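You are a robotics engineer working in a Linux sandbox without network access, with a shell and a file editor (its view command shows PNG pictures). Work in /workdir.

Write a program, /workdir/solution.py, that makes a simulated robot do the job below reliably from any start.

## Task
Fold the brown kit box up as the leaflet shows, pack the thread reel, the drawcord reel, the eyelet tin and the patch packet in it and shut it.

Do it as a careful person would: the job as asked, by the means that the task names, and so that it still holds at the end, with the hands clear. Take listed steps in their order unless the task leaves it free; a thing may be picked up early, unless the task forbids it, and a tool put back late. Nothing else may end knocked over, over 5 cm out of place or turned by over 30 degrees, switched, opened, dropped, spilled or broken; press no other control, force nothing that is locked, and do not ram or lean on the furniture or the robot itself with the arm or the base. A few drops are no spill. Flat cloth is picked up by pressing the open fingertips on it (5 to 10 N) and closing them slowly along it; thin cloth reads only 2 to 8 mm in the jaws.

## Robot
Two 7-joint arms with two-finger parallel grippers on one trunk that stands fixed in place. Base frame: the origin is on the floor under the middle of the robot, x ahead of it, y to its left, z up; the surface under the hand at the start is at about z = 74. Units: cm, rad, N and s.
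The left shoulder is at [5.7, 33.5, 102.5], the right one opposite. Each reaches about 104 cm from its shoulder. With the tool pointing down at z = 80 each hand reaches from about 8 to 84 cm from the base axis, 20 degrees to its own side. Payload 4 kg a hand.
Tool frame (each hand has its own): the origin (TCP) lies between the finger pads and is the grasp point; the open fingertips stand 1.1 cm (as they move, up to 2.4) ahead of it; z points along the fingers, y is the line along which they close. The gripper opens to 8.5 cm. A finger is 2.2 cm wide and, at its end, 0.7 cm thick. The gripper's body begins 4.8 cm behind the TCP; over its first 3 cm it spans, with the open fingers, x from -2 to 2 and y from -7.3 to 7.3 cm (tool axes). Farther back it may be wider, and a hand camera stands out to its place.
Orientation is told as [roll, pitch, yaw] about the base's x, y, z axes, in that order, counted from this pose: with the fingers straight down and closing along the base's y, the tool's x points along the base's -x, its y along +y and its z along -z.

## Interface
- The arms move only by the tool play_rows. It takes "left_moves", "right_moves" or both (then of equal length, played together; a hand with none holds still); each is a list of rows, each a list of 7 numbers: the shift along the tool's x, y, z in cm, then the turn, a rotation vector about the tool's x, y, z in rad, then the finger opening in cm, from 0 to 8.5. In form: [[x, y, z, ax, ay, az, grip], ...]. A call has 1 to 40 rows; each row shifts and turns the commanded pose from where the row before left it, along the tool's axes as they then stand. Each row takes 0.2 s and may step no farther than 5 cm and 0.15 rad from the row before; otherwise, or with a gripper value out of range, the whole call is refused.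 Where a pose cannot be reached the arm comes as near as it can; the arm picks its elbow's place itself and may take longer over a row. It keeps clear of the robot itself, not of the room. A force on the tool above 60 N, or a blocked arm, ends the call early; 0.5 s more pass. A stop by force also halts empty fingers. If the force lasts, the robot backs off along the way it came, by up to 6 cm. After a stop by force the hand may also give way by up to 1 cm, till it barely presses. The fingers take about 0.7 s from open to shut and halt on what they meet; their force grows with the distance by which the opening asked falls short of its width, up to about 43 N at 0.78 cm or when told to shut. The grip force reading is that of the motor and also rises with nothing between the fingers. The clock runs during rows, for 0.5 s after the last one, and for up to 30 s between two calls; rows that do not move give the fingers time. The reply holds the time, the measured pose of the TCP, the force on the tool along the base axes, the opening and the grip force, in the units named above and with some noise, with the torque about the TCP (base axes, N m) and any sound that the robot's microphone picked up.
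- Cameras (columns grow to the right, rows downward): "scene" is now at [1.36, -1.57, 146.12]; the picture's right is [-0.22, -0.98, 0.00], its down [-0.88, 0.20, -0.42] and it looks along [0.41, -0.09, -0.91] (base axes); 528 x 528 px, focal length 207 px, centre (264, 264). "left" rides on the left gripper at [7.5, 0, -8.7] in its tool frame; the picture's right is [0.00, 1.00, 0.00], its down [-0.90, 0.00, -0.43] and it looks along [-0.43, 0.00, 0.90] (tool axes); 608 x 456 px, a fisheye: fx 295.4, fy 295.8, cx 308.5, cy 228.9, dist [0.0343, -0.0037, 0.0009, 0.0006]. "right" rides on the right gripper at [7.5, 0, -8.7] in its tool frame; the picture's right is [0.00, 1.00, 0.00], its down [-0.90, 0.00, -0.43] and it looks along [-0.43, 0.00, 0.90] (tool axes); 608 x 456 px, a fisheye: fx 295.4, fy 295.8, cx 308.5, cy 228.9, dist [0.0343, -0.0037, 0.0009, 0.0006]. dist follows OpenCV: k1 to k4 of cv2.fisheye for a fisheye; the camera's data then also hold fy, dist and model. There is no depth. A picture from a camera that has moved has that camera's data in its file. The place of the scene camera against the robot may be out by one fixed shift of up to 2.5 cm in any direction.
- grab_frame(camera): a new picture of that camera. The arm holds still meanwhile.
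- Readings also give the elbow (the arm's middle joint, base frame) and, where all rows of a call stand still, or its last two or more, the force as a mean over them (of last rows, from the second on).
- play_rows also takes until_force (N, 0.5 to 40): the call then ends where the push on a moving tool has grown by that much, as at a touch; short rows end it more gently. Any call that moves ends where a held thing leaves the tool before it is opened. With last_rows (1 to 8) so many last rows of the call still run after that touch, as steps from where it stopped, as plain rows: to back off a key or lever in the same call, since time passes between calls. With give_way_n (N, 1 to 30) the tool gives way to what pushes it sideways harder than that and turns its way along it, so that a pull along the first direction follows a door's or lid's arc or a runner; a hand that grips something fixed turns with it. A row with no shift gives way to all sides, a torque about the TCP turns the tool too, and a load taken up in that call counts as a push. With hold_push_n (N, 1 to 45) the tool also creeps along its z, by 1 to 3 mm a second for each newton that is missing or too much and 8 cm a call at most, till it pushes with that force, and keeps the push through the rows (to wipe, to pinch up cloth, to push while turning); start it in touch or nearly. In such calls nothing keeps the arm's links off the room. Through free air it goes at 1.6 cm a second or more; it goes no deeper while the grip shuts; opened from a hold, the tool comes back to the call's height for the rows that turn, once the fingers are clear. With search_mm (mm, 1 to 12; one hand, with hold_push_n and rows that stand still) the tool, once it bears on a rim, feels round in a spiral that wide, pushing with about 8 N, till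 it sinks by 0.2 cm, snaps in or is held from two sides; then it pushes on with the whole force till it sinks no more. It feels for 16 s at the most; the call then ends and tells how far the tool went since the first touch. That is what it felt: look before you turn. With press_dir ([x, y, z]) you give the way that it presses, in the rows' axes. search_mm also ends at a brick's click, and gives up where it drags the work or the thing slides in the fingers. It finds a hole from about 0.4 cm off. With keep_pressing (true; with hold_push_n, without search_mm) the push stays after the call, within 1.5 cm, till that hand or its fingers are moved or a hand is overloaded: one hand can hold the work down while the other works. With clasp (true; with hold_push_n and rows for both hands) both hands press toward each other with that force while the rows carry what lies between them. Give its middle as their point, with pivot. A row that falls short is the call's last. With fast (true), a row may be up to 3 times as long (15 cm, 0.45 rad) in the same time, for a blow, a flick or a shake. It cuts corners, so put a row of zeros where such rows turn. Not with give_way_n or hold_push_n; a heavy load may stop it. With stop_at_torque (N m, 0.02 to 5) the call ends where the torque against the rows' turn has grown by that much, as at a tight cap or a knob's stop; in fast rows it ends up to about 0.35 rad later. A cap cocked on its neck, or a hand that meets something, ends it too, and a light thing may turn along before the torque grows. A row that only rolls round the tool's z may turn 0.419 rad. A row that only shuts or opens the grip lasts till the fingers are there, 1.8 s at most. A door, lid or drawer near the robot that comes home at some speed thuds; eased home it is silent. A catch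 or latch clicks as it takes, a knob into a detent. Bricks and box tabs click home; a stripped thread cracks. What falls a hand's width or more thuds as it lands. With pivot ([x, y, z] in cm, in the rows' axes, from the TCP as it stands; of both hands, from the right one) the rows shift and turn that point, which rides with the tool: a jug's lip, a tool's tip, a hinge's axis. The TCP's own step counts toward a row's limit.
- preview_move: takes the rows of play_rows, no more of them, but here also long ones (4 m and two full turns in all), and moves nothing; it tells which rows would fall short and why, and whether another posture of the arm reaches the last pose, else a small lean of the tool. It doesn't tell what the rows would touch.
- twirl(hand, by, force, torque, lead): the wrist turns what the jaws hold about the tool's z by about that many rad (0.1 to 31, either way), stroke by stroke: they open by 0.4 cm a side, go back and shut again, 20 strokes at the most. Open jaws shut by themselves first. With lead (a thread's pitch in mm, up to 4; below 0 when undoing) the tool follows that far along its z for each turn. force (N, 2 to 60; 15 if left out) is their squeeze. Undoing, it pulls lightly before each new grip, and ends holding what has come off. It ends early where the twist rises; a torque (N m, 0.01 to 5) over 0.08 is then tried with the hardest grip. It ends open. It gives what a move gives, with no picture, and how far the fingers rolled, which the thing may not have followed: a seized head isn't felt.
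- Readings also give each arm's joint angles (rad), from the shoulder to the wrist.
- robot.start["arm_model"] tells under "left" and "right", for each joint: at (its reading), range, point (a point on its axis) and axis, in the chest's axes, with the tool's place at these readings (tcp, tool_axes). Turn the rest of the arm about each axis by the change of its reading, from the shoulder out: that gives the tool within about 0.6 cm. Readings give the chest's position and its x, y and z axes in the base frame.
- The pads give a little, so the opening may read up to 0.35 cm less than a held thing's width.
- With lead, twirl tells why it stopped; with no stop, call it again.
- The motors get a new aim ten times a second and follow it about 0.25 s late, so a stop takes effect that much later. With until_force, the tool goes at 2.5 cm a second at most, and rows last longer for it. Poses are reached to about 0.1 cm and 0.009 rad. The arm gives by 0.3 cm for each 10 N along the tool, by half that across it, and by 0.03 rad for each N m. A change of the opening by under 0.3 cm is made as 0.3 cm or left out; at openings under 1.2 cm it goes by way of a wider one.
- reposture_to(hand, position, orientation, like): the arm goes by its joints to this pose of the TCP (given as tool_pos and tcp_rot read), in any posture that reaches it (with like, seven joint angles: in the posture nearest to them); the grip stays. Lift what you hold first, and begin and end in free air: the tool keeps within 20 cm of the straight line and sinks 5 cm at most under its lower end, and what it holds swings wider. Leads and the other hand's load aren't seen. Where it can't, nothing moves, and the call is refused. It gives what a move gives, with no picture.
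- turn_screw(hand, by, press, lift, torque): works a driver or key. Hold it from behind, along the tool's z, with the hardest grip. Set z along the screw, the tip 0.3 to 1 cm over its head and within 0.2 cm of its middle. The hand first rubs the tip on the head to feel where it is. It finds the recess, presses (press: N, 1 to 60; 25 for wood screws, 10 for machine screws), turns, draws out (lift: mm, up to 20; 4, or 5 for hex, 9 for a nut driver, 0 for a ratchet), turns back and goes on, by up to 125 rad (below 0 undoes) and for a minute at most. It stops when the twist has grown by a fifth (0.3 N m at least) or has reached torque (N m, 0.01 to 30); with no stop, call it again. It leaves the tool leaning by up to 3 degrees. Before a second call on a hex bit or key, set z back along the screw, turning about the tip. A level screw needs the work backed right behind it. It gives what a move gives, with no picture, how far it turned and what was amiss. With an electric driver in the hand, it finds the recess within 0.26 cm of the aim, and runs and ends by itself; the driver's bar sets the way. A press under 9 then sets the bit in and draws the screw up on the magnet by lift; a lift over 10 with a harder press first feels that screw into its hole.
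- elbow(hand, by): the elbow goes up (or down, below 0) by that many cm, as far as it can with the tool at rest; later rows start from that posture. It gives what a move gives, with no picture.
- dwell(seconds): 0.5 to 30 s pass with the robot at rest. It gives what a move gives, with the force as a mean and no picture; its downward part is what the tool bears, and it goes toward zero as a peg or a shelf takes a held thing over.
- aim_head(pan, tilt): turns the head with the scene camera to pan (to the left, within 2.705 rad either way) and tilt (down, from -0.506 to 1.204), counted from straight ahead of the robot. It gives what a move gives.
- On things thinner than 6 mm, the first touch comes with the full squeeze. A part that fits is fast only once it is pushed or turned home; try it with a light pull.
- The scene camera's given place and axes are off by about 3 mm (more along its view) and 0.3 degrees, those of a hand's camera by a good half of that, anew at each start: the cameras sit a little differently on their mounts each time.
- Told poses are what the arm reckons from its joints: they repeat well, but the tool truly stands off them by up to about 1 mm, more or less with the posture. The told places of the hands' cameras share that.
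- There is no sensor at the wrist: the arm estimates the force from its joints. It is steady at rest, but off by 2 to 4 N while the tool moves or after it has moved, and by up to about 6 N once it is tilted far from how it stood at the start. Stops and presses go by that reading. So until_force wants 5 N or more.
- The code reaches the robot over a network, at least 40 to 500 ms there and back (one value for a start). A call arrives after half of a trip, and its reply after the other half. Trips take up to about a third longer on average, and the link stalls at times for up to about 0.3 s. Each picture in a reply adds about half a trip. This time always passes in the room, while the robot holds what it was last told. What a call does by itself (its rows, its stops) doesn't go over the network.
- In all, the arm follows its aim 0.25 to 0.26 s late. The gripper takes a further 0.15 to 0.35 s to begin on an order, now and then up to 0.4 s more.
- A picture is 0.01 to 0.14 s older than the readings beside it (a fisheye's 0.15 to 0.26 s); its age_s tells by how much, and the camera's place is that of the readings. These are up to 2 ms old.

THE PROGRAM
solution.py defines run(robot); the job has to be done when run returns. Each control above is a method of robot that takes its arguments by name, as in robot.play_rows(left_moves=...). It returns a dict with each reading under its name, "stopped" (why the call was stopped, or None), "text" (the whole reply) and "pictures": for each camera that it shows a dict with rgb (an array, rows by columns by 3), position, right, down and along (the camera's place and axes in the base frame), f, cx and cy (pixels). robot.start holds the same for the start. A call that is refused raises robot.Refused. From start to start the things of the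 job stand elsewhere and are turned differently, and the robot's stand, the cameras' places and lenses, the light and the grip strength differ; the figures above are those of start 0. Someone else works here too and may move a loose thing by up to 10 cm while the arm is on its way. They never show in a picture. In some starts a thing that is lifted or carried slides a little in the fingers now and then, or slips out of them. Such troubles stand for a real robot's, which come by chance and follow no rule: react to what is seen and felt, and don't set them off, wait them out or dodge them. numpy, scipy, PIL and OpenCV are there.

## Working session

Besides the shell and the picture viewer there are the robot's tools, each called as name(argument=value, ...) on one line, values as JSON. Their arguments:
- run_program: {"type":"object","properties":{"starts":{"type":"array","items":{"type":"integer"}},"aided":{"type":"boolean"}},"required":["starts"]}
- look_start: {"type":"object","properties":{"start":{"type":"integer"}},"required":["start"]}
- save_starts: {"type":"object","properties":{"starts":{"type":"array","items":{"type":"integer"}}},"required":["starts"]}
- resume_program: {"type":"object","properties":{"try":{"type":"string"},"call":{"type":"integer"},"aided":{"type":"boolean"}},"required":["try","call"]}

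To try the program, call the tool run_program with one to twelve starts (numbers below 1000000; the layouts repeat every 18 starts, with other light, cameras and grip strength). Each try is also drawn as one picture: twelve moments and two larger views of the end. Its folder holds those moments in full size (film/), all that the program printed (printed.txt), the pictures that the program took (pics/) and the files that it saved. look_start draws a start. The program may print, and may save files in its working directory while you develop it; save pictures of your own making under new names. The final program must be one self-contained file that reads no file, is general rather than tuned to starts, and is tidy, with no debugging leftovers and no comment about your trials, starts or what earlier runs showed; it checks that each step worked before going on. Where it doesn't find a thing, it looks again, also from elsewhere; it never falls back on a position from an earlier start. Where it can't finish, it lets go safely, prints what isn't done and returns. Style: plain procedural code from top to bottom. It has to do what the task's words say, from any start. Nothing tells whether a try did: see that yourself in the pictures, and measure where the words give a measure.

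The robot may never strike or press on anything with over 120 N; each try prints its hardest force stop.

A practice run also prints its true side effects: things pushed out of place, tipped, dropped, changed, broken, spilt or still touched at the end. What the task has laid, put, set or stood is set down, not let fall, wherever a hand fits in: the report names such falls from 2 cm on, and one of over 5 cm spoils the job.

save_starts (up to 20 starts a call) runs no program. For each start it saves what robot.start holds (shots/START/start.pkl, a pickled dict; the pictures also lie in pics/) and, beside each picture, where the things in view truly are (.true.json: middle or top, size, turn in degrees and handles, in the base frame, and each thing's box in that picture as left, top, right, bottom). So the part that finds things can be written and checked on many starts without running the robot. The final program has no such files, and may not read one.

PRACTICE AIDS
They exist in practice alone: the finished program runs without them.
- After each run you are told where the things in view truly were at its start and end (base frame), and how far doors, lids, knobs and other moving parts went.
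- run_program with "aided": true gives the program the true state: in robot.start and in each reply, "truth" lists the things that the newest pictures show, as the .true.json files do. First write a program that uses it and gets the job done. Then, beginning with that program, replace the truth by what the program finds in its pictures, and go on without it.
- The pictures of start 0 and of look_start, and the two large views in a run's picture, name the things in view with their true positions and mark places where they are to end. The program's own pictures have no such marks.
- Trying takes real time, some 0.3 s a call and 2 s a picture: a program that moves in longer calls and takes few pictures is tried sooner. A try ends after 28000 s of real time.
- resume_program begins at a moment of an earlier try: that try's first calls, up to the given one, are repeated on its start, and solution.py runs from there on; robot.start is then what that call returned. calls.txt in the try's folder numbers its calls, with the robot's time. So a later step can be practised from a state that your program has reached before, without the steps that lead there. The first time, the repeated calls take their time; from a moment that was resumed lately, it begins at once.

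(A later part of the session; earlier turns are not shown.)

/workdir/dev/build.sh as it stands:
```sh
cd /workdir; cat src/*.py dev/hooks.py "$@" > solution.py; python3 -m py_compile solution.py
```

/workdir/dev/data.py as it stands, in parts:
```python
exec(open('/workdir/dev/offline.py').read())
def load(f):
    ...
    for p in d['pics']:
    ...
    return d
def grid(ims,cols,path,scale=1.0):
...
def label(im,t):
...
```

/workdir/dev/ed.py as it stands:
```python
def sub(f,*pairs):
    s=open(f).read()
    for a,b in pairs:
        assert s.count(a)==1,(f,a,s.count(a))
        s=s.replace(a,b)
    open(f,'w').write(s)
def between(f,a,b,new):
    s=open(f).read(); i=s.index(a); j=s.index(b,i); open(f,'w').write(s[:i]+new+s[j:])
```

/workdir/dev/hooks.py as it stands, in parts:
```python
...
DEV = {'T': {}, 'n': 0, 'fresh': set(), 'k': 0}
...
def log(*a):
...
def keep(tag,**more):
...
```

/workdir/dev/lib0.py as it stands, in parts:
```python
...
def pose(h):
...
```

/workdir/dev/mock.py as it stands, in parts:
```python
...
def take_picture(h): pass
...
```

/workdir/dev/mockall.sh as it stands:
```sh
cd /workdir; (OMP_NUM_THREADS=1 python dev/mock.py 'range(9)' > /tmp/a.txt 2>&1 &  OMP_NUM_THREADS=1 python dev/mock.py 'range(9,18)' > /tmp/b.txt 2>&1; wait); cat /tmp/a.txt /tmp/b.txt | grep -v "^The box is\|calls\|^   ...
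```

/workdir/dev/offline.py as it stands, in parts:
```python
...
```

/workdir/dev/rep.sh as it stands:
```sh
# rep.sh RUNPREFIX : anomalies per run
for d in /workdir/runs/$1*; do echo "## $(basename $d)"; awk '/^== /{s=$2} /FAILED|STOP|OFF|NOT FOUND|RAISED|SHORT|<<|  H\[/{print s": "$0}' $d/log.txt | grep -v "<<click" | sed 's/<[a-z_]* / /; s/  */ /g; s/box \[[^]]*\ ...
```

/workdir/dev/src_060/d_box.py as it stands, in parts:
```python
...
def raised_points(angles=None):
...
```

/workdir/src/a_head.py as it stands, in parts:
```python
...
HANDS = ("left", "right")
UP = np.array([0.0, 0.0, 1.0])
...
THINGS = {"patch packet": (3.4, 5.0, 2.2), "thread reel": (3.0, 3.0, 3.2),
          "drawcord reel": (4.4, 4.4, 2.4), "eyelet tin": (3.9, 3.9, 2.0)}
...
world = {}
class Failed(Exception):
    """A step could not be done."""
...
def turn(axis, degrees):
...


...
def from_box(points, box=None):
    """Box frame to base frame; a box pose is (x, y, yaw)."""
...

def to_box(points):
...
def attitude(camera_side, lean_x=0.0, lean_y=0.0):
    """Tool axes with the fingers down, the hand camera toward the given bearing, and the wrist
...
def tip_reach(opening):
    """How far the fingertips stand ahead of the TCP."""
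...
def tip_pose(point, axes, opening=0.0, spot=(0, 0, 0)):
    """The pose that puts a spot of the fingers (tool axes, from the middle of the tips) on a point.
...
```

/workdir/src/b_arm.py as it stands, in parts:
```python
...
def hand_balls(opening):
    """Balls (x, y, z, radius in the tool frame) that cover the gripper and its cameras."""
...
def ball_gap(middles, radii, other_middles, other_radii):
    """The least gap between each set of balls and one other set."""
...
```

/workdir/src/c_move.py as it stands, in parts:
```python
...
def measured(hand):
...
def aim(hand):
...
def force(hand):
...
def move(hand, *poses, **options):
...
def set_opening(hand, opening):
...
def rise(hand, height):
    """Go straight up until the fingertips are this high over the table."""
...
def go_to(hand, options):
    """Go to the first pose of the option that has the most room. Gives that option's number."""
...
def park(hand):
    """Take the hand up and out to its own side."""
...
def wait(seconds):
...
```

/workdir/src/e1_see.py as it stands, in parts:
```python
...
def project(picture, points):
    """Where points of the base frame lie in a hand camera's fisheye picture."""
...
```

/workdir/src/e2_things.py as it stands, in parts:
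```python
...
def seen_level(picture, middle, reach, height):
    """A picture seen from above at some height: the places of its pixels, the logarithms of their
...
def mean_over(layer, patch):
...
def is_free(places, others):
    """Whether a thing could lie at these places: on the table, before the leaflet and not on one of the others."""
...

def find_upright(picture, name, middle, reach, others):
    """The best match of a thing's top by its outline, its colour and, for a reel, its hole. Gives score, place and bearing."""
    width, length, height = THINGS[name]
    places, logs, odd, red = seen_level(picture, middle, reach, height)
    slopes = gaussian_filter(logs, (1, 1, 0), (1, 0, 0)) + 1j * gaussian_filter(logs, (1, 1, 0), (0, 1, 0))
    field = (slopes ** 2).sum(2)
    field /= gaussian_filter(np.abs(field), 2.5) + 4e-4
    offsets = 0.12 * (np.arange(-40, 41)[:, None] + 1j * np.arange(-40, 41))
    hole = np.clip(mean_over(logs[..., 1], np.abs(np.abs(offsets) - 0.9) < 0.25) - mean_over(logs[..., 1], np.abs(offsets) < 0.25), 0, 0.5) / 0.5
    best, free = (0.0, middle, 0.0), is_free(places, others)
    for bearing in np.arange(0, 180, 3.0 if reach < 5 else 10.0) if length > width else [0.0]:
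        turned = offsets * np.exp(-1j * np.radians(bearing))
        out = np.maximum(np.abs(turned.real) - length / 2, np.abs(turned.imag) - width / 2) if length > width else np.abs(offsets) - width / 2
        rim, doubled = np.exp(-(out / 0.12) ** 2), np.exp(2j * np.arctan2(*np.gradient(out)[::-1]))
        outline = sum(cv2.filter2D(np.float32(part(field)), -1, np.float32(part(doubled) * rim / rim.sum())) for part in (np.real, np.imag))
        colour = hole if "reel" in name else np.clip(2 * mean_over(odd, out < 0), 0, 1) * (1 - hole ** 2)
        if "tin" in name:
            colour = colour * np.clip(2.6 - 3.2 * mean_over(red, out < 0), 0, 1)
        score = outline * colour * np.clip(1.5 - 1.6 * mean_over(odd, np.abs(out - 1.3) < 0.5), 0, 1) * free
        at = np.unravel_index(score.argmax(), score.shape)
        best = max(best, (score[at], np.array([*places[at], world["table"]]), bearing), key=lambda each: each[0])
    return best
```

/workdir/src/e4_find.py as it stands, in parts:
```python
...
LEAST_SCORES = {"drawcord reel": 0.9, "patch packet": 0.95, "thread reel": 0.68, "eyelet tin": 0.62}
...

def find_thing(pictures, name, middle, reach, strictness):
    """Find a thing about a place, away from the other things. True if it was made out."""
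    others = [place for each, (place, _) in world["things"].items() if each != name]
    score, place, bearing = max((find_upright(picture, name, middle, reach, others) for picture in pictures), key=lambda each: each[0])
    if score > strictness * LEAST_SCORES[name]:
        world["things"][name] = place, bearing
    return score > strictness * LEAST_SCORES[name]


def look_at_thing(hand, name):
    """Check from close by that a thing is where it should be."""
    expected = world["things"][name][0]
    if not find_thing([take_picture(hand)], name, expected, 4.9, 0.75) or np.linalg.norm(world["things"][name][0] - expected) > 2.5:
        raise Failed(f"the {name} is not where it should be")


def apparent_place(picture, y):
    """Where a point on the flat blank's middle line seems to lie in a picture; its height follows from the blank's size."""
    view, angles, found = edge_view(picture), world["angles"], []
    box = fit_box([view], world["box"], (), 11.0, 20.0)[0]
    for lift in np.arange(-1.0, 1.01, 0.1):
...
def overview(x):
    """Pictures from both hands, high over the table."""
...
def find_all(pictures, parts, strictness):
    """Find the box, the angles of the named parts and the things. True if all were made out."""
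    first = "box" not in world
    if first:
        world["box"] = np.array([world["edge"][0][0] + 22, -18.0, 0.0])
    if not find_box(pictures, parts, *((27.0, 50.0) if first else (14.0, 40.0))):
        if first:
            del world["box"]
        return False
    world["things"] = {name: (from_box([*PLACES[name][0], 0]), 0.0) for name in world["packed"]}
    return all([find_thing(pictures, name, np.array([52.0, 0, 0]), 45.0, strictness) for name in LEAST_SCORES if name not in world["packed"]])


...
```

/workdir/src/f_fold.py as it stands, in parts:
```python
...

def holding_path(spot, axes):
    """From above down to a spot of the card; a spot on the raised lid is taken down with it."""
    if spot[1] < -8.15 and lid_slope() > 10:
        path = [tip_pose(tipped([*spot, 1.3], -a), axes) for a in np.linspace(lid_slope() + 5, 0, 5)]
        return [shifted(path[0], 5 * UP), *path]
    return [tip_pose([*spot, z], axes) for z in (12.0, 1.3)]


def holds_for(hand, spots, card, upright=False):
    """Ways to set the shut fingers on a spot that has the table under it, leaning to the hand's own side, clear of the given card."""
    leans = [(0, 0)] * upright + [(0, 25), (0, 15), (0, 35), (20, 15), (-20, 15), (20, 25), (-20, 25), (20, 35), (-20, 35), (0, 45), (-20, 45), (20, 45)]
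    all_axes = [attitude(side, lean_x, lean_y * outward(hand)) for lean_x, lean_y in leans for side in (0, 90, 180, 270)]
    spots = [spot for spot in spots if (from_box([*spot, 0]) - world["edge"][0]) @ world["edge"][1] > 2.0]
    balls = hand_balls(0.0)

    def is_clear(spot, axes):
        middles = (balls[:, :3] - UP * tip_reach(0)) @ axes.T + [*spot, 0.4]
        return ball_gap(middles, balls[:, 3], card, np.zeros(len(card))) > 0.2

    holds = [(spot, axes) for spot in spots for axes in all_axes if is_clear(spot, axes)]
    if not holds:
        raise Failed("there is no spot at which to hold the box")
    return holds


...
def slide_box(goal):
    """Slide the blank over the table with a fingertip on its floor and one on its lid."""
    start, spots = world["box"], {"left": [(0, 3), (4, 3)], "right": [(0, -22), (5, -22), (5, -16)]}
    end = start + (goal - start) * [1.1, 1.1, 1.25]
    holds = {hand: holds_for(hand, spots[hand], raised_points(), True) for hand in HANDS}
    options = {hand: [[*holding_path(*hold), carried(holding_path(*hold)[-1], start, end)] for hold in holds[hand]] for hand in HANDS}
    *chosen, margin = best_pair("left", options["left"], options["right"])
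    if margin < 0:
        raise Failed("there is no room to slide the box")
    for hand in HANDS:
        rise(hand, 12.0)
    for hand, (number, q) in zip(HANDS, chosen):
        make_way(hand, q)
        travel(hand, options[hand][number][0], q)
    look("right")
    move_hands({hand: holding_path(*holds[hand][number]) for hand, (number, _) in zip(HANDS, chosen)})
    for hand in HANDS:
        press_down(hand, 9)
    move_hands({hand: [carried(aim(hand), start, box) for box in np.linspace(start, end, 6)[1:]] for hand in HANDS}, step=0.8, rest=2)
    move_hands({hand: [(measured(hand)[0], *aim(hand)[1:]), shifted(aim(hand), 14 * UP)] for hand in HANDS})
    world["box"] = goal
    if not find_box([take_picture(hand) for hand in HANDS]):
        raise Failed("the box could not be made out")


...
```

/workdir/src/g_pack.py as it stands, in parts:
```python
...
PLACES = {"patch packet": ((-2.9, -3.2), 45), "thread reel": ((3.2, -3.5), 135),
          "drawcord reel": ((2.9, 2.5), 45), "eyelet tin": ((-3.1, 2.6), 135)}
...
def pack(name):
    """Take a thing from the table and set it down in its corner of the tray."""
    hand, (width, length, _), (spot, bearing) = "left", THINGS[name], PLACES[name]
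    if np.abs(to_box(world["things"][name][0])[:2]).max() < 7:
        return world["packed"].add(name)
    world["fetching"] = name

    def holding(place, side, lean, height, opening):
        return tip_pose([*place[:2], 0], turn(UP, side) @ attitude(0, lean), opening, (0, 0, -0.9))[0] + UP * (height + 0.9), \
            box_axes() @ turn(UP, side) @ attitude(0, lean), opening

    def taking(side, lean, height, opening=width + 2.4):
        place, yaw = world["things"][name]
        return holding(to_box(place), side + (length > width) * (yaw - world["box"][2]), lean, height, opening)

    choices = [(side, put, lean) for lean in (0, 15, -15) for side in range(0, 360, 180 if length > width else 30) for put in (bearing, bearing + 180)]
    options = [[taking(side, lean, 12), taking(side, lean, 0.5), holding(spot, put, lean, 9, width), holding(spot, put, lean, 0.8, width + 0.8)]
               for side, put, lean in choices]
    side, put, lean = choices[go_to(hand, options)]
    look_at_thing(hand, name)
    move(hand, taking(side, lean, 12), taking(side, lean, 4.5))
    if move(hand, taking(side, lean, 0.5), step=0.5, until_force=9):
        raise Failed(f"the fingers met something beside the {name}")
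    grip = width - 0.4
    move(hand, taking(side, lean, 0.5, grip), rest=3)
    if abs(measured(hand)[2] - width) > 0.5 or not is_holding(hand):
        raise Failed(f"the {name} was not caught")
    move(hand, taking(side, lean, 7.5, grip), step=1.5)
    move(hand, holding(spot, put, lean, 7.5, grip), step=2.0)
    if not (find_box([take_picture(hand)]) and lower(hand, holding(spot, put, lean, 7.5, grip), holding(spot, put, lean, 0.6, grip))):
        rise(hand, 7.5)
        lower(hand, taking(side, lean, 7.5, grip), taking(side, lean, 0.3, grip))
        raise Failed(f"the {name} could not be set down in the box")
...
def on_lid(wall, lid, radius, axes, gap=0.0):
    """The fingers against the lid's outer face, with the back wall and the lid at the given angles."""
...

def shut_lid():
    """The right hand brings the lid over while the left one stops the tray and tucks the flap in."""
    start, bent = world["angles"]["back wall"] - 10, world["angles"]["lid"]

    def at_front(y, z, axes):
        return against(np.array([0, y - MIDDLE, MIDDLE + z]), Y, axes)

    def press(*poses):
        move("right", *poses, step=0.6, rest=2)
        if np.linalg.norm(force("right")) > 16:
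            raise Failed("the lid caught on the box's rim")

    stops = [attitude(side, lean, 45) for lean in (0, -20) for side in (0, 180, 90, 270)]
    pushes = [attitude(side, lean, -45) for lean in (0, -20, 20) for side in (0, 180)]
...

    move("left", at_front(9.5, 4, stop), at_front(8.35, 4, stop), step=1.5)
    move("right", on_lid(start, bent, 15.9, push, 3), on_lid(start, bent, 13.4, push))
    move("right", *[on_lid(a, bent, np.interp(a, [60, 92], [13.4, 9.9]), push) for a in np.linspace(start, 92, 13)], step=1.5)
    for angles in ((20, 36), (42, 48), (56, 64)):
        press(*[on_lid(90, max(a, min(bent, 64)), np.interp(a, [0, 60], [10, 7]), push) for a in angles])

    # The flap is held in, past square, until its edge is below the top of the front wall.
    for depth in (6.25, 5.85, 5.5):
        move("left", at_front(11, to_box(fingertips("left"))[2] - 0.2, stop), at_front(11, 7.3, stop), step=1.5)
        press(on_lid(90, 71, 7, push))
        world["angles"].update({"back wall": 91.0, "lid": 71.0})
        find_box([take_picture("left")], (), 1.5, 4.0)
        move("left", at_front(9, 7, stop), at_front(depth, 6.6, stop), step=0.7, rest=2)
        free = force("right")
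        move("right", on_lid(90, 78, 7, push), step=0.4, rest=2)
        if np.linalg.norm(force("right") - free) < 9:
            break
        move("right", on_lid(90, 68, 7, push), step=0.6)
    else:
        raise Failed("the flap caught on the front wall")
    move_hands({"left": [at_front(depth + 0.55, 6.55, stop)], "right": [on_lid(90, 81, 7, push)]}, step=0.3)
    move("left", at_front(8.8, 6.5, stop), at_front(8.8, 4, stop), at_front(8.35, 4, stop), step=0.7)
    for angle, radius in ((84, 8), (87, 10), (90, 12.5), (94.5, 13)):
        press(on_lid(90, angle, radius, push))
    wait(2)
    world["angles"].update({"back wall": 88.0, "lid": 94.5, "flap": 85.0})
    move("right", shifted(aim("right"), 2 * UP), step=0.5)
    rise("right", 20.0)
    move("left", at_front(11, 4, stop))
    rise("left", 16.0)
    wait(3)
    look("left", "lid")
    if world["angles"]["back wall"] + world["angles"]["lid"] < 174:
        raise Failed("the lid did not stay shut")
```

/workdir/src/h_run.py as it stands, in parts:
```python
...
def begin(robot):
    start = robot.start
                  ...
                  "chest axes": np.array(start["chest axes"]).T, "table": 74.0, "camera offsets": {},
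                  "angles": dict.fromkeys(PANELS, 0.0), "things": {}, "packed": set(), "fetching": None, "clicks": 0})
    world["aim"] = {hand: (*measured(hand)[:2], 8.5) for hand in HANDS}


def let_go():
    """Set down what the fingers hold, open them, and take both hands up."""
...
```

```bash
cd /workdir; cat > /tmp/e.py <<'E'
exec(open('dev/ed.py').read())
sub('src/f_fold.py',
('''    """Slide the blank over the table with a fingertip on its floor and one on its lid."""
    start, spots = world["box"], {"left": [(0, 3), (4, 3)], "right": [(0, -22), (5, -22), (5, -16)]}
    end = start + (goal - start) * [1.1, 1.1, 1.25]
''','''    """Slide the blank over the table with a fingertip on its floor and one on its lid.
    The fingertips slip ahead of the card, so the one between the walls starts well back."""
    start = world["box"]
    end = start + (goal - start) * [1.1, 1.1, 1.25]
    back = np.clip(0.35 * (to_box(from_box(2 * Y, end)) - 2 * Y)[:2], -3, 3)
    spots = {"left": [(x - back[0], 2 - back[1]) for x in (0, 1.5)], "right": [(0, -22), (5, -22), (5, -16)]}
'''),
('''    balls = hand_balls(0.0)

    def is_clear(spot, axes):
        middles = (balls[:, :3] - UP * tip_reach(0)) @ axes.T + [*spot, 0.4]
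        return ball_gap(middles, balls[:, 3], card, np.zeros(len(card))) > 0.2

    holds = [(spot, axes) for spot in spots for axes in all_axes if is_clear(spot, axes)]
''','''    holds = [(spot, axes) for spot in spots for axes in all_axes if card_gap(tip_pose([*spot, 0.4], axes), card) > 0.2]
'''),
('''def holding_path(spot, axes):''','''def card_gap(pose, card):
    """The least gap between a hand in this pose and some points of the box."""
    balls = hand_balls(pose[2])
    return ball_gap(to_box(pose[0] + balls[:, :3] @ pose[1].T), balls[:, 3], card, np.zeros(len(card)))


def holding_path(spot, axes):'''))
sub('src/g_pack.py',
('(6.25, 5.85, 5.5)','(6.4, 6.0, 5.6)'),('depth + 0.55','depth + 0.45'),('on_lid(90, 78, 7, push), step=0.4','on_lid(90, 78.5, 7, push), step=0.4'),
('force("right") - free) < 9:','force("right") - free) < 10:'),('[on_lid(90, 81, 7, push)]','[on_lid(90, 81.5, 7, push)]'),
('''    """Take a thing from the table and set it down in its corner of the tray."""''','''    """Take a thing from where it lies and set it down in its corner of the tray."""'''),
('''    if np.abs(to_box(world["things"][name][0])[:2]).max() < 7:
        return world["packed"].add(name)
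    world["fetching"] = name
''','''    lying_at = to_box(world["things"][name][0])[:2]
    inside, card = np.abs(lying_at).max() < 7, raised_points()
'''),
('''side + (length > width) * (yaw - world["box"][2]), lean, height, opening)''','''side + (length > width) * (yaw - world["box"][2]), lean, height + 0.3 * inside, opening)'''),
('''    choices = [(side, put, lean) for lean in (0, 15, -15) for side in range(0, 360, 180 if length > width else 30) for put in (bearing, bearing + 180)]
''','''    gaps = {(side, lean): card_gap(taking(side, lean, 0.5), card) for lean in (0, 15, -15) for side in range(0, 360, 180 if length > width else 30)}
    if inside and (np.linalg.norm(lying_at - spot) < 1.5 or max(gaps.values()) < 0):
        world["packed"][name] = lying_at
        return
    world["fetching"] = name
    choices = [(side, put, lean) for (side, lean), gap in gaps.items() if gap > min(0.5, max(gaps.values()) - 0.3) for put in (bearing, bearing + 180)]
'''),
('''    world["packed"].add(name)
    world["fetching"] = None''','''    world["packed"][name] = to_box(world["things"][name][0])[:2]
    world["fetching"] = None'''))
sub('src/h_run.py',('"packed": set()','"packed": {}'))
sub('src/e4_find.py',('''{name: (from_box([*PLACES[name][0], 0]), 0.0) for name in world["packed"]}''','''{name: (from_box([*spot, 0]), 0.0) for name, spot in world["packed"].items()}'''))
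E
python /tmp/e.py; grep -n "packed" dev/*.py | cut -c1-160; cat dev/mkresume.py; timeout 550 sh dev/mockall.sh 2>&1 | tail -8 | cut -c1-160
```

```text
dev/data.py:3:    d=pickle.load(open(f,'rb')); world.clear(); world.update(d['world']); world['angles']=dict(world['angles']); world.setdefault('packed',set())
dev/mkresume.py:8:w['now']={}; w.setdefault('camera offsets',{h:[0.,0,0] for h in ('left','right')}); w.setdefault('packed',set()); w.setdefault('fetching',None
"""python dev/mkresume.py runs/NNN_startK CALL [step]  -> /tmp/resume.py"""
import sys,glob,pickle,base64,zlib
d,c=sys.argv[1],int(sys.argv[2])
f=sorted(glob.glob(f'{d}/state{c:04d}_*.pkl'))
if f: w=pickle.load(open(f[-1],'rb')); i=int(f[-1].split('_')[-1][:-4])
else: w=pickle.load(open(glob.glob(f'{d}/look{c:04d}_*.pkl')[0],'rb'))['world']; i=0
if len(sys.argv)>3: i=int(sys.argv[3])
w['now']={}; w.setdefault('camera offsets',{h:[0.,0,0] for h in ('left','right')}); w.setdefault('packed',set()); w.setdefault('fetching',None); w.setdefault('clicks',0)
b=base64.b64encode(zlib.compress(pickle.dumps(w))).decode()
open('/tmp/resume.py','w').write(f'''
import base64,zlib
def begin(robot):
    global survey
    world.update(pickle.loads(zlib.decompress(base64.b64decode("{b}")))); world['robot']=robot; world['now']=robot.start; DEV['n']={c}; dev_take(robot.start)
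    real=survey
    def survey(parts):
        global survey
        survey=real
STEPS=STEPS[{i}:]
''')
print('step',i)
1      ! sweep -0.0 travel<park<make_way
```

```bash
cd /workdir; sed -i "s/w.setdefault('packed',set())/w['packed']=w['packed'] if isinstance(w.get('packed'),dict) else {}/" dev/mkresume.py; ls runs/069_start50/state*_10.pkl; cat > /tmp/exp.py <<'E'
_lower=lower; DONE=set()
def lower(hand, above, down):
    name=world['fetching']
    if name in ('patch packet','thread reel') and name not in DONE:
        DONE.add(name); tcp,axes,w=aim(hand)
        if name=='patch packet':
            p=from_box([1.5,1.0,0]); move(hand,(np.array([*p[:2],tcp[2]]),axes,w)); move(hand,(np.array([*p[:2],tcp[2]-4.5]),axes,w))
        else:
            p=from_box([-2,22,0]); move(hand,(np.array([*p[:2],tcp[2]]),axes,w))
            move(hand,(np.array([*p[:2],78.5]),axes@turn([0,1,0],58),w),must_reach=False)
        set_opening(hand,w+1.5); wait(2)
        raise Failed('dev drop')
    return _lower(hand,above,down)
E
c=$(ls runs/069_start50/state*_10.pkl | head -1 | sed 's/.*state0*//; s/_10.pkl//'); echo $c; python dev/mkresume.py runs/069_start50 $c; sh dev/build.sh /tmp/resume.py /tmp/exp.py
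```

```text
runs/069_start50/state0309_10.pkl
309
step 10
```

resume_program(try="069_start50", call=309, aided=true)

```text
start 50: the program ran to its end; ended at 1182 s after 137 calls; force stops 0; side effects: none; picture: runs/070_start50/film.png
truly, at the start (base frame, cm): brown kit box middle [42.9, -19.4, 74.1], turned 153.0 degrees; thread reel middle [32.5, 14.5, 75.6], turned 92.0 degrees; brown kit box inside top [42.9, -19.6, 74.3], turned 153.0 degrees; drawcord reel middle [46.5, 24.2, 75.2], turned 74.0 degrees; eyelet tin middle [32.9, 22.6, 75.0], turned -115.0 degrees; patch packet middle [45.3, 13.7, 75.1], turned -97.0 degrees; brown kit box right side middle [33.8, -14.8, 74.1], turned to -0.0 degrees (shut 90.0, open 0.0); brown kit box back wall middle [38.1, -29.0, 74.1], turned to -0.0 degrees (shut 90.0, open 0.0); brown kit box front wall middle [47.8, -9.8, 74.1], turned to -0.0 degrees (shut 90.0, open 0.0); brown kit box left side middle [52.1, -24.0, 74.1], turned to -0.0 degrees (shut 90.0, open 0.0); brown kit box wall top middle [49.1, -7.2, 74.1], turned to -0.0 degrees (shut 90.0, open 0.0); brown kit box right back ear middle [29.0, -24.4, 74.1], turned to 0.0 degrees (shut 90.0, open 0.0); brown kit box right front ear middle [38.6, -5.2, 74.1], turned to -0.0 degrees (shut 90.0, open 0.0); red long-sleeved top middle [64.1, 39.3, 76.4], its own corners (two of the hem, then the upper outer ends) [[65.4, 48.9, 74.5], [72.9, 30.7, 74.3], [66.6, 35.0, 74.8], [58.6, 38.7, 74.3]], the middle of its top edge [70.7, 41.7, 74.1], 20% lying open; brown kit box left back ear middle [47.3, -33.5, 74.1], turned to 0.0 degrees (shut 90.0, open 0.0); brown kit box left front ear middle [56.9, -14.4, 74.1], turned to -0.0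 degrees (shut 90.0, open 0.0)
truly, at the end (base frame, cm): brown kit box middle [45.5, -17.7, 74.1], turned 176.0 degrees; brown kit box inside top [45.5, -17.9, 74.3], turned 176.0 degrees; brown kit box lid middle [45.5, -18.4, 79.2], turned to 92.9 degrees (shut 90.0, open 0.0); brown kit box wall top middle [46.1, -9.9, 79.2], turned to 91.0 degrees (shut 90.0, open 0.0); brown kit box lid flap middle [46.0, -10.7, 77.0], turned to 86.8 degrees (shut 90.0, open 0.0); brown kit box front wall middle [46.1, -9.6, 76.7], turned to 89.5 degrees (shut 90.0, open 0.0); brown kit box inner wall middle [46.1, -10.3, 76.7], turned to 88.2 degrees (shut 90.0, open 0.0); brown kit box right lid wing middle [38.4, -17.6, 77.2], turned to 93.7 degrees (shut 90.0, open 0.0); brown kit box left front ear middle [50.8, -10.3, 76.7], turned to 89.6 degrees (shut 90.0, open 0.0); brown kit box left lid wing middle [52.6, -18.6, 77.2], turned to 92.2 degrees (shut 90.0, open 0.0); brown kit box right side middle [37.9, -17.2, 76.7], turned to 90.5 degrees (shut 90.0, open 0.0); brown kit box left side middle [53.1, -18.3, 76.7], turned to 90.3 degrees (shut 90.0, open 0.0); brown kit box back wall middle [44.9, -26.0, 76.7], turned to 87.6 degrees (shut 90.0, open 0.0); brown kit box left back ear middle [49.7, -25.9, 76.7], turned to 89.5 degrees (shut 90.0, open 0.0); leaflet middle [72.8, -10.7, 87.3], turned -97.0 degrees
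truly, parts that move: brown kit box right side turns from 90 (shut) to 0 (open) degrees: -0 at the start, -0 to 158.5 on the way, 90.5 at the end; brown kit box back wall turns from 90 (shut) to 0 (open) degrees: -0 at the start, -0 to 91.2 on the way, 87.6 at the end; brown kit box front wall turns from 90 (shut) to 0 (open) degrees: -0 at the start, -0.1 to 90.7 on the way, 89.5 at the end; brown kit box left side turns from 90 (shut) to 0 (open) degrees: -0 at the start, -0 to 156.7 on the way, 90.3 at the end; brown kit box wall top turns from 90 (shut) to 0 (open) degrees: -0 at the start, -0 to 95 on the way, 91 at the end; brown kit box right back ear turns from 90 (shut) to 0 (open) degrees: 0 at the start, -70.7 to 157.3 on the way, 90.3 at the end; brown kit box right front ear turns from 90 (shut) to 0 (open) degrees: -0 at the start, -70.7 to 147.9 on the way, 89.6 at the end; brown kit box left back ear turns from 90 (shut) to 0 (open) degrees: 0 at the start, -64.7 to 152 on the way, 89.5 at the end
Trying to pack the patch packet: dev drop
Trying to pack the thread reel: dev drop
The box is folded, packed and shut.
```

```bash
cd /workdir; grep "^== \|FAILED\|   thing\|patch=\|thread=" runs/070_start50/log.txt | sed 's/<[a-z_]* / /; s/  */ /g; s/F\[[^]]*\]//; s/#[0-9]* //' | cut -c1-110 | grep -v "thing drawcord\|thing eyelet" | head -34
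```

```text
== 10 pack the patch packet t=878 call 309
 thing patch packet s1.50 [45.3 13.82] err[-0. 0.12]
pack l[-2.7 31.6 7.6]  w3.37 g20 patch=[45.4 13.8 82.1 0. ]
pack l[-2.9 -3.1 7.5]  w3.37 g19 Ns=90 Fs=90 Nbe=90 Fbe=87 BW=41 patch=[ 42.8 -20.7 82. 0.1]
lower l[1.5 1. 7.5]  w3.37 g19 patch=[ 47.1 -16.8 82. 0. ]
lower l[1.5 1. 3. ]  w3.37 g19 patch=[ 47.1 -16.8 77.5 0. ]
set_opening l[1.5 1. 3.2]  w4.56 g0 patch=[ 47.1 -16.8 75.4 0. ]
 FAILED dev drop
 thing patch packet s1.59 [ 47.2 -16.68] err[0.1 0.12]
 thing thread reel s1.63 [32.56 14.52] err[0.06 0.02]
== 10 pack the patch packet t=927 call 334
 thing patch packet s1.59 [ 47.1 -16.9] err[-0. -0.1]
pack l[1.1 1. 7.8]  w3.37 g18 patch=[ 47.1 -16.8 82.3 0. ]
pack l[-2.9 -3.2 7.5]  w3.37 g18 patch=[ 42.9 -20.8 82. 0. ]
lower l[-2.8 -3.2 7.6]  w3.37 g18 patch=[ 42.6 -21. 82. 0. ]
lower l[-2.9 -3.3 0.9]  w3.37 g18 patch=[ 42.6 -21. 75.4 0. ]
 thing patch packet s1.41 [ 42.57 -21.16] err[-0.03 -0.16]
== 11 pack the thread reel t=970 call 349
 thing thread reel s2.01 [32.46 14.42] err[-0.04 -0.08]
pack l[-15.1 31.6 7.6]  w2.99 g21 thread=[32.6 14.4 82.6 0. ]
pack l[ 3.2 -3.5 7.5]  w2.99 g21 thread=[ 48.6 -21.9 82.4 0. ]
lower l[-2. 22. 7.5]  w2.99 g21 thread=[45.2 3.9 82.5 0. ]
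lower l[-0.6 20.6 3.3]  w2.99 g21 thread=[45.9 3.2 77.9 5.8]
set_opening l[-0.6 20.6 3.4]  w4.08 g0 thread=[42.7 7.6 75.6 18. ]
 FAILED dev drop
 thing thread reel s1.87 [42.76 7.68] err[0.06 0.08]
== 11 pack the thread reel t=1023 call 374
 thing thread reel s1.84 [42.66 7.46] err[-0.04 -0.14]
pack l[-4.9 25. 7.5]  w2.96 g17 thread=[42.8 7.4 82.6 18. ]
pack l[ 3.2 -3.5 7.5]  w2.96 g17 thread=[ 48.9 -21.7 82.5 18. ]
lower l[ 3.2 -3.5 7.5]  w2.96 g17 thread=[ 48.6 -21.9 82.5 18. ]
lower l[ 3.2 -3.6 0.9]  w2.96 g17 thread=[ 48.6 -22. 75.9 18. ]
 thing thread reel s1.92 [ 48.51 -21.98] err[-0.09 0.02]
== 12 pack the drawcord reel t=1059 call 389
```

```bash
cd /workdir; cat > /tmp/exp.py <<'E'
def topple():
    hand='left'
    for name in THINGS:
        width,length,height=THINGS[name]; place,yaw=world['things'][name]; world['fetching']=name
        def P(side,lean,z,w):
            ax=turn(UP,side+yaw+90)@attitude(0,lean)
            return np.array([*place[:2],74+z])-ax[:,2]*(tip_reach(w)-0.9),ax,w
        sides=list(range(0,360,180 if length>width else 30)); z=max(1.6,height/2)
        try:
            side=sides[go_to(hand,[[P(s,22,12,length+2),P(s,22,z,length+2),P(s,-62,6,length),P(s,-62,width/2+0.3,length)] for s in sides])]
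            move(hand,P(side,22,z,length+2),step=1.5); move(hand,P(side,22,z,length-0.4),rest=3)
            move(hand,P(side,22,6,length-0.4),P(side,-62,6,length-0.4))
            move(hand,P(side,-62,width/2-0.2,length-0.4),step=0.4,until_force=6)
            set_opening(hand,length+1.2); wait(1); rise(hand,12); move(hand,P(side,0,14,length+1.2))
        except Failed as e: log('   FAILED',name,e); let_go()
    world['fetching']=None
    edge=world['edge'][0][0]
    pics=overview(edge+29)+overview(edge+19); keep('lying',pics=pics)
    for name in THINGS:
        place=np.array(DEV['T'][name]['centre']); world['fetching']=name
        for side in (0,120):
            go_to(hand,[[(np.array([*place[:2],74+13.5]),attitude(side+by),5.5) for _ in (0,)] for by in (0,30,-30,60,180)])
            keep('near',pics=[take_picture(hand)],name=name)
    world['fetching']=None; park(hand)
STEPS=[('topple',[],topple)]
E
sh dev/build.sh /tmp/resume.py /tmp/exp.py
```

```text
(no output)
```

resume_program(try="069_start50", call=309, aided=true)

```text
start 50: the program ran to its end; ended at 1061 s after 70 calls; force stops 0; side effects: none; picture: runs/071_start50/film.png
truly, at the start (base frame, cm): brown kit box middle [42.9, -19.4, 74.1], turned 153.0 degrees; thread reel middle [32.5, 14.5, 75.6], turned 92.0 degrees; brown kit box inside top [42.9, -19.6, 74.3], turned 153.0 degrees; drawcord reel middle [46.5, 24.2, 75.2], turned 74.0 degrees; eyelet tin middle [32.9, 22.6, 75.0], turned -115.0 degrees; patch packet middle [45.3, 13.7, 75.1], turned -97.0 degrees; brown kit box right side middle [33.8, -14.8, 74.1], turned to -0.0 degrees (shut 90.0, open 0.0); brown kit box back wall middle [38.1, -29.0, 74.1], turned to -0.0 degrees (shut 90.0, open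 0.0); brown kit box front wall middle [47.8, -9.8, 74.1], turned to -0.0 degrees (shut 90.0, open 0.0); brown kit box left side middle [52.1, -24.0, 74.1], turned to -0.0 degrees (shut 90.0, open 0.0); brown kit box wall top middle [49.1, -7.2, 74.1], turned to -0.0 degrees (shut 90.0, open 0.0); brown kit box right back ear middle [29.0, -24.4, 74.1], turned to 0.0 degrees (shut 90.0, open 0.0); brown kit box right front ear middle [38.6, -5.2, 74.1], turned to -0.0 degrees (shut 90.0, open 0.0); red long-sleeved top middle [64.1, 39.3, 76.4], its own corners (two of the hem, then the upper outer ends) [[65.4, 48.9, 74.5], [72.9, 30.7, 74.3], [66.6, 35.0, 74.8], [58.6, 38.7, 74.3]], the middle of its top edge [70.7, 41.7, 74.1], 20% lying open; brown kit box left back ear middle [47.3, -33.5, 74.1], turned to 0.0 degrees (shut 90.0, open 0.0); brown kit box left front ear middle [56.9, -14.4, 74.1], turned to -0.0 degrees (shut 90.0, open 0.0)
truly, at the end (base frame, cm): brown kit box middle [45.7, -17.9, 74.1], turned 176.0 degrees; thread reel middle [31.6, 14.6, 75.5], turned 180.0 degrees; brown kit box inside top [45.7, -18.1, 74.3], turned 176.0 degrees; drawcord reel middle [46.4, 24.3, 76.2], turned 150.0 degrees; eyelet tin middle [33.2, 22.0, 76.0], turned -38.0 degrees; patch packet middle [45.4, 13.9, 75.7], turned 115.0 degrees; brown kit box lid flap middle [44.2, -40.6, 89.5], turned to 70.2 degrees (shut 90.0, open 0.0); brown kit box right lid wing middle [37.5, -34.2, 84.2], turned to 93.7 degrees (shut 90.0, open 0.0); brown kit box left lid wing middle [51.7, -35.1, 84.2], turned to 92.2 degrees (shut 90.0, open 0.0); brown kit box lid middle [44.5, -35.7, 82.6], turned to 0.1 degrees (shut 90.0, open 0.0); brown kit box right back ear middle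 [40.4, -25.4, 76.7], turned to 90.3 degrees (shut 90.0, open 0.0); brown kit box left back ear middle [49.9, -26.2, 76.7], turned to 87.3 degrees (shut 90.0, open 0.0); brown kit box back wall middle [45.0, -28.0, 75.8], turned to 41.1 degrees (shut 90.0, open 0.0); brown kit box wall top middle [46.2, -10.1, 79.2], turned to 91.0 degrees (shut 90.0, open 0.0); brown kit box right side middle [38.1, -17.4, 76.7], turned to 90.5 degrees (shut 90.0, open 0.0); brown kit box left side middle [53.3, -18.5, 76.7], turned to 90.4 degrees (shut 90.0, open 0.0)
truly, parts that move: brown kit box right side turns from 90 (shut) to 0 (open) degrees: -0 at the start, -0 to 90.5 on the way, 90.5 at the end; brown kit box back wall turns from 90 (shut) to 0 (open) degrees: -0 at the start, -0 to 41.1 on the way, 41.1 at the end; brown kit box front wall turns from 90 (shut) to 0 (open) degrees: -0 at the start, -0 to 89.5 on the way, 89.5 at the end; brown kit box left side turns from 90 (shut) to 0 (open) degrees: -0 at the start, -0 to 90.4 on the way, 90.4 at the end; brown kit box wall top turns from 90 (shut) to 0 (open) degrees: -0 at the start, -0 to 91 on the way, 91 at the end; brown kit box right back ear turns from 90 (shut) to 0 (open) degrees: 0 at the start, 0 to 90.3 on the way, 90.3 at the end; brown kit box right front ear turns from 90 (shut) to 0 (open) degrees: -0 at the start, -0 to -0 on the way, -0 at the end; brown kit box left back ear turns from 90 (shut) to 0 (open) degrees: 0 at the start, 0 to 87.3 on the way, 87.3 at the end
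The box is folded, packed and shut.
```

```bash
cd /workdir; cat > /tmp/v.py <<'E'
exec(open('/workdir/dev/data.py').read())
d=load(glob.glob('runs/071_start50/look*_lying.pkl')[0]); T=d['truth']; rows=[]
def crop(p,c,r):
    u=project(p,np.array(c)).astype(int); im=cv2.copyMakeBorder(p['rgb'],r,r,r,r,0)[u[1]:u[1]+2*r,u[0]:u[0]+2*r]; return cv2.resize(im,(150,150),interpolation=cv2.INTER_CUBIC)
N=[pickle.load(open(f,'rb')) for f in sorted(glob.glob('runs/071_start50/look*_near.pkl'))]
for n in THINGS:
    print(n,{k:v for k,v in T[n].items() if k in('centre','yaw','tilt','size')})
    rows+=[crop(d['pics'][i],T[n]['centre'],30) for i in (0,2)]+[crop(x['pics'][0],x['truth'][n]['centre'],60) for x in N if x['name']==n]
    p=[x for x in N if x['name']==n][0]['pics'][0]; pl,logs,odd,red=seen_level(p,np.array(T[n]['centre']),4.9,THINGS[n][0]*0.6)
    rows.append((np.dstack([odd,odd*(1-red),odd*(1-red)])*255).astype(np.uint8))
grid(rows,5,'/tmp/lying.png')
E
python /tmp/v.py
```

```text
patch packet {'centre': [45.4, 13.9, 75.7], 'size': [3.4, 5.0, 2.2], 'yaw': 115.0, 'tilt': 90}
thread reel {'centre': [31.6, 14.6, 75.5], 'size': [3.0, 3.0, 3.2], 'yaw': 180.0, 'tilt': 90}
drawcord reel {'centre': [46.4, 24.3, 76.2], 'size': [4.4, 4.4, 2.4], 'yaw': 150.0, 'tilt': 90}
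eyelet tin {'centre': [33.2, 22.0, 76.0], 'size': [3.9, 3.9, 2.0], 'yaw': -38.0, 'tilt': 87}
```

View /tmp/lying.png

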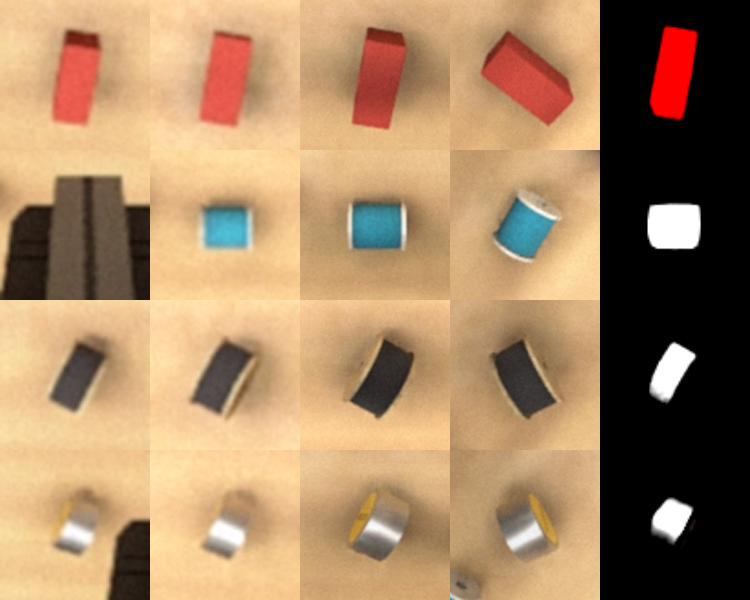

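```bash
cd /workdir; cat > /tmp/e.py <<'E'
exec(open('dev/ed.py').read())
sub('src/e2_things.py',
('''def find_upright(picture, name, middle, reach, others):''','''def outline_distances(width, length, bearing):
    """For the pixels about a thing's middle, how far each lies outside its outline, which is round or oblong."""
    offsets = 0.12 * (np.arange(-40, 41)[:, None] + 1j * np.arange(-40, 41)) * np.exp(-1j * np.radians(bearing))
    return np.maximum(np.abs(offsets.real) - length / 2, np.abs(offsets.imag) - width / 2) if length > width else np.abs(offsets) - width / 2


def best_match(places, bearings, score_at):
    """The best score over all places and bearings, with its place and bearing."""
    found = []
    for bearing in bearings:
        score = score_at(bearing)
        at = np.unravel_index(score.argmax(), score.shape)
        found.append((score[at], np.array([*places[at], world["table"]]), bearing))
    return max(found, key=lambda each: each[0])


def find_upright(picture, name, middle, reach, others):'''))
s=open('src/e2_things.py').read(); i=s.index('    offsets = 0.12 * (np.arange(-40, 41)[:, None] + 1j * np.arange(-40, 41))\n    hole')
open('src/e2_things.py','w').write(s[:i]+'''    radius, free = outline_distances(0, 0, 0), is_free(places, others)
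    hole = np.clip(mean_over(logs[..., 1], np.abs(radius - 0.9) < 0.25) - mean_over(logs[..., 1], radius < 0.25), 0, 0.5) / 0.5

    def score_at(bearing):
        out = outline_distances(width, length, bearing)
        rim, doubled = np.exp(-(out / 0.12) ** 2), np.exp(2j * np.arctan2(*np.gradient(out)[::-1]))
        outline = sum(cv2.filter2D(np.float32(part(field)), -1, np.float32(part(doubled) * rim / rim.sum())) for part in (np.real, np.imag))
        colour = hole if "reel" in name else np.clip(2 * mean_over(odd, out < 0), 0, 1) * (1 - hole ** 2)
        if "tin" in name:
            colour = colour * np.clip(2.6 - 3.2 * mean_over(red, out < 0), 0, 1)
        return outline * colour * np.clip(1.5 - 1.6 * mean_over(odd, np.abs(out - 1.3) < 0.5), 0, 1) * free

    return best_match(places, np.arange(0, 180, 3.0 if reach < 5 else 10.0) if length > width else [0.0], score_at)


def toppled_size(name):
    width, length, height = THINGS[name]
    return min(length, height), max(length, height), width


def find_toppled(picture, name, middle, reach, others):
    """The best match of a thing on its side: a lone patch of its size that is neither wood nor card."""
    width, length, height = toppled_size(name)
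    places, _, odd, _ = seen_level(picture, middle, reach, 0.6 * height)
    free = is_free(places, others)

    def score_at(bearing):
        out = outline_distances(width, length, bearing)
        return (mean_over(odd, out < 0) - mean_over(odd, np.abs(out - 0.35) < 0.35) - 3 * mean_over(odd, np.abs(out - 1.7) < 0.5)) * free

    return best_match(places, np.arange(0, 180, 3.0 if reach < 5 else 15.0), score_at)
''')
E
python /tmp/e.py; cat > /tmp/v.py <<'E'
exec(open('/workdir/dev/data.py').read())
def both(d,n,mid,reach,tag):
    T=d['truth']; c=np.array([*T[n]['centre'][:2],74.]); others=[np.array(T[m]['centre']) for m in THINGS if m!=n and m in T]; s=f"{tag} {n[:5]} tilt{T[n].get('tilt',0)}"
    for f in (find_upright,find_toppled):
        sc,p,b=max((f(pic,n,mid if mid is not None else c+[.5,-.7,0],reach,others) for pic in d['pics']),key=lambda x:x[0])
        s+=f" | {sc:.2f} e{np.linalg.norm(p-c):.1f} b{b:.0f}"
    if mid is not None: s+=f" false {max(find_toppled(pic,n,mid,reach,others+[c])[0] for pic in d['pics']):.2f}"
    print(s)
if sys.argv[1]=='0':
    for f in glob.glob('runs/071_start50/look*_lying.pkl')+sorted(glob.glob('runs/069_start51/look02[89]*_box.pkl'))[:1]+sorted(glob.glob('runs/062_start4/look*_box.pkl'))[-1:]:
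        d=load(f)
        for n in THINGS:
            if n in d['truth']: both(d,n,np.array([52,0,74.]),45,f[5:16]+f" {len(d['pics'])}")
else:
    for f in sorted(glob.glob('runs/071_start50/look*_near.pkl'))+sorted(glob.glob('runs/069_start5[01]/look*_thing.pkl'))[:12]:
        d=load(f); both(d,d['name'],None,4.9,f[5:16])
E
(python /tmp/v.py 0 > /tmp/t0 2>&1 &  python /tmp/v.py 1 > /tmp/t1 2>&1; wait); cat /tmp/t0 /tmp/t1
```

```text
071_start50 4 patch tilt90 | 0.93 e1.7 b0 | 0.87 e0.0 b165 false 0.45
071_start50 4 threa tilt90 | 0.68 e3.3 b0 | 0.89 e0.2 b90 false 0.43
071_start50 4 drawc tilt90 | 0.79 e24.3 b0 | 0.55 e0.3 b150 false 0.28
071_start50 4 eyele tilt87 | 0.61 e0.6 b0 | 0.75 e0.8 b135 false 0.34
069_start51 4 patch tilt0 | 1.28 e0.5 b170 | 0.53 e1.0 b0 false 0.20
069_start51 4 threa tilt0 | 1.52 e0.3 b0 | 0.72 e0.2 b15 false 0.10
069_start51 4 drawc tilt0 | 1.71 e0.3 b0 | 0.31 e14.1 b135 false 0.31
069_start51 4 eyele tilt0 | 1.03 e0.4 b0 | 0.58 e0.5 b45 false 0.22
062_start4/ 4 patch tilt0 | 1.28 e0.5 b110 | 0.28 e37.0 b135 false 0.28
062_start4/ 4 threa tilt0 | 1.58 e0.1 b0 | 0.77 e0.3 b150 false 0.22
062_start4/ 4 drawc tilt0 | 1.62 e0.1 b0 | 0.43 e0.8 b90 false 0.30
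062_start4/ 4 eyele tilt87 | 0.41 e1.3 b0 | 0.55 e0.6 b105 false 0.24
071_start50 patch tilt90 | 0.80 e0.8 b171 | 0.80 e0.6 b171
071_start50 patch tilt90 | 0.93 e0.4 b171 | 0.60 e0.5 b171
071_start50 threa tilt90 | 0.15 e1.9 b0 | 0.93 e0.1 b90
071_start50 threa tilt90 | 0.13 e1.4 b0 | 0.86 e0.2 b90
071_start50 drawc tilt90 | 0.47 e0.2 b0 | 0.60 e0.5 b147
071_start50 drawc tilt90 | 0.34 e0.4 b0 | 0.69 e0.3 b147
071_start50 eyele tilt87 | 0.52 e0.2 b0 | 0.58 e0.6 b150
071_start50 eyele tilt87 | 0.66 e0.3 b0 | 0.59 e0.3 b147
069_start50 patch tilt0 | 1.47 e0.2 b174 | 0.59 e0.4 b174
069_start50 patch tilt0 | 1.57 e0.2 b42 | 0.59 e0.6 b42
069_start50 threa tilt0 | 1.87 e0.2 b0 | 0.79 e0.2 b177
069_start50 threa tilt0 | 1.88 e0.2 b0 | 0.67 e0.3 b162
069_start50 drawc tilt0 | 1.24 e0.1 b0 | 0.00 e0.2 b0
069_start50 drawc tilt0 | 1.91 e0.1 b0 | 0.23 e4.3 b57
069_start50 eyele tilt0 | 1.03 e0.1 b0 | 0.58 e0.2 b135
069_start50 eyele tilt0 | 1.91 e0.1 b0 | 0.19 e0.2 b18
069_start51 patch tilt0 | 1.43 e0.2 b174 | 0.61 e0.8 b174
069_start51 patch tilt0 | 1.41 e0.2 b174 | 0.60 e0.4 b174
069_start51 patch tilt0 | 1.48 e0.3 b45 | 0.57 e0.6 b45
069_start51 threa tilt0 | 1.96 e0.2 b0 | 0.80 e0.1 b177
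```

```bash
cd /workdir; cat > /tmp/e.py <<'E'
exec(open('dev/ed.py').read())
between('src/e4_find.py','def find_thing(','def look_at_thing(','''def find_thing(pictures, name, middle, reach, strictness):
    """Find a thing about a place, away from the other things. One that has been handled may lie on its side.
    True if it was made out."""
    others = [place for each, (place, _) in world["things"].items() if each != name]

    def best(finder):
        return max((finder(picture, name, middle, reach, others) for picture in pictures), key=lambda each: each[0])

    score, place, bearing = best(find_upright)
    found, size = score > strictness * LEAST_SCORES[name], THINGS[name]
    if name in world["handled"] and score < 1.1 * LEAST_SCORES[name]:
        score, *pose = best(find_toppled)
        if score > 0.5:
            found, size, (place, bearing) = True, toppled_size(name), pose
    if found:
        world["things"][name], world["sizes"][name] = (place, bearing), size
    return found


''')
sub('src/h_run.py',('''"things": {}, "packed": {}, "fetching": None, "clicks": 0})''','''"things": {}, "sizes": dict(THINGS),
                  "handled": set(), "packed": {}, "fetching": None, "clicks": 0})'''))
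sub('src/b_arm.py',('width, length, height = THINGS[name]','width, length, height = world["sizes"][name]'))
sub('src/g_pack.py',('"left", THINGS[name], PLACES[name]','"left", world["sizes"][name], PLACES[name]'),
('''    look_at_thing(hand, name)
    move(hand, taking(side, lean, 12), taking(side, lean, 4.5))
''','''    look_at_thing(hand, name)
    world["handled"].add(name)
    if world["sizes"][name][0] != width:
        raise Failed(f"the {name} does not lie as it seemed to")
    move(hand, taking(side, lean, 12), taking(side, lean, 5.5))
'''),
('''    start, bent = world["angles"]["back wall"] - 10, world["angles"]["lid"]
''','''    start, bent = world["angles"]["back wall"] - 10, world["angles"]["lid"]
    if is_shut():
        return
'''),
('''    if world["angles"]["back wall"] + world["angles"]["lid"] < 174:
''','''    if not is_shut():
'''),
('''def shut_lid():''','''def is_shut():
    return world["angles"]["back wall"] + world["angles"]["lid"] >= 174


def shut_lid():'''))
sub('dev/mkresume.py',("w.setdefault('fetching',None)","w.setdefault('fetching',None); w.setdefault('handled',set()); w.setdefault('sizes',{'patch packet': (3.4, 5.0, 2.2), 'thread reel': (3.0, 3.0, 3.2),'drawcord reel': (4.4, 4.4, 2.4), 'eyelet tin': (3.9, 3.9, 2.0)})"))
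sub('dev/data.py',("world.setdefault('packed',set())","world.setdefault('packed',{}); world.setdefault('handled',set()); world.setdefault('sizes',dict(THINGS))"))
E
python /tmp/e.py; tail -2 runs/071_start50/calls.txt | cut -c1-100; python dev/mkresume.py runs/069_start50 309; cat > /tmp/exp.py <<'E'
_b=begin; _s=survey
def begin(robot):
    global survey
    _b(robot); survey=_s; world['handled']=set(THINGS); world['aim']={h:(*measured(h)[:2],0.0) for h in HANDS}
E
sh dev/build.sh /tmp/resume.py /tmp/exp.py
```

```text
378 1052.5 s play_rows
379 1061.1 s reposture_to
step 10
```

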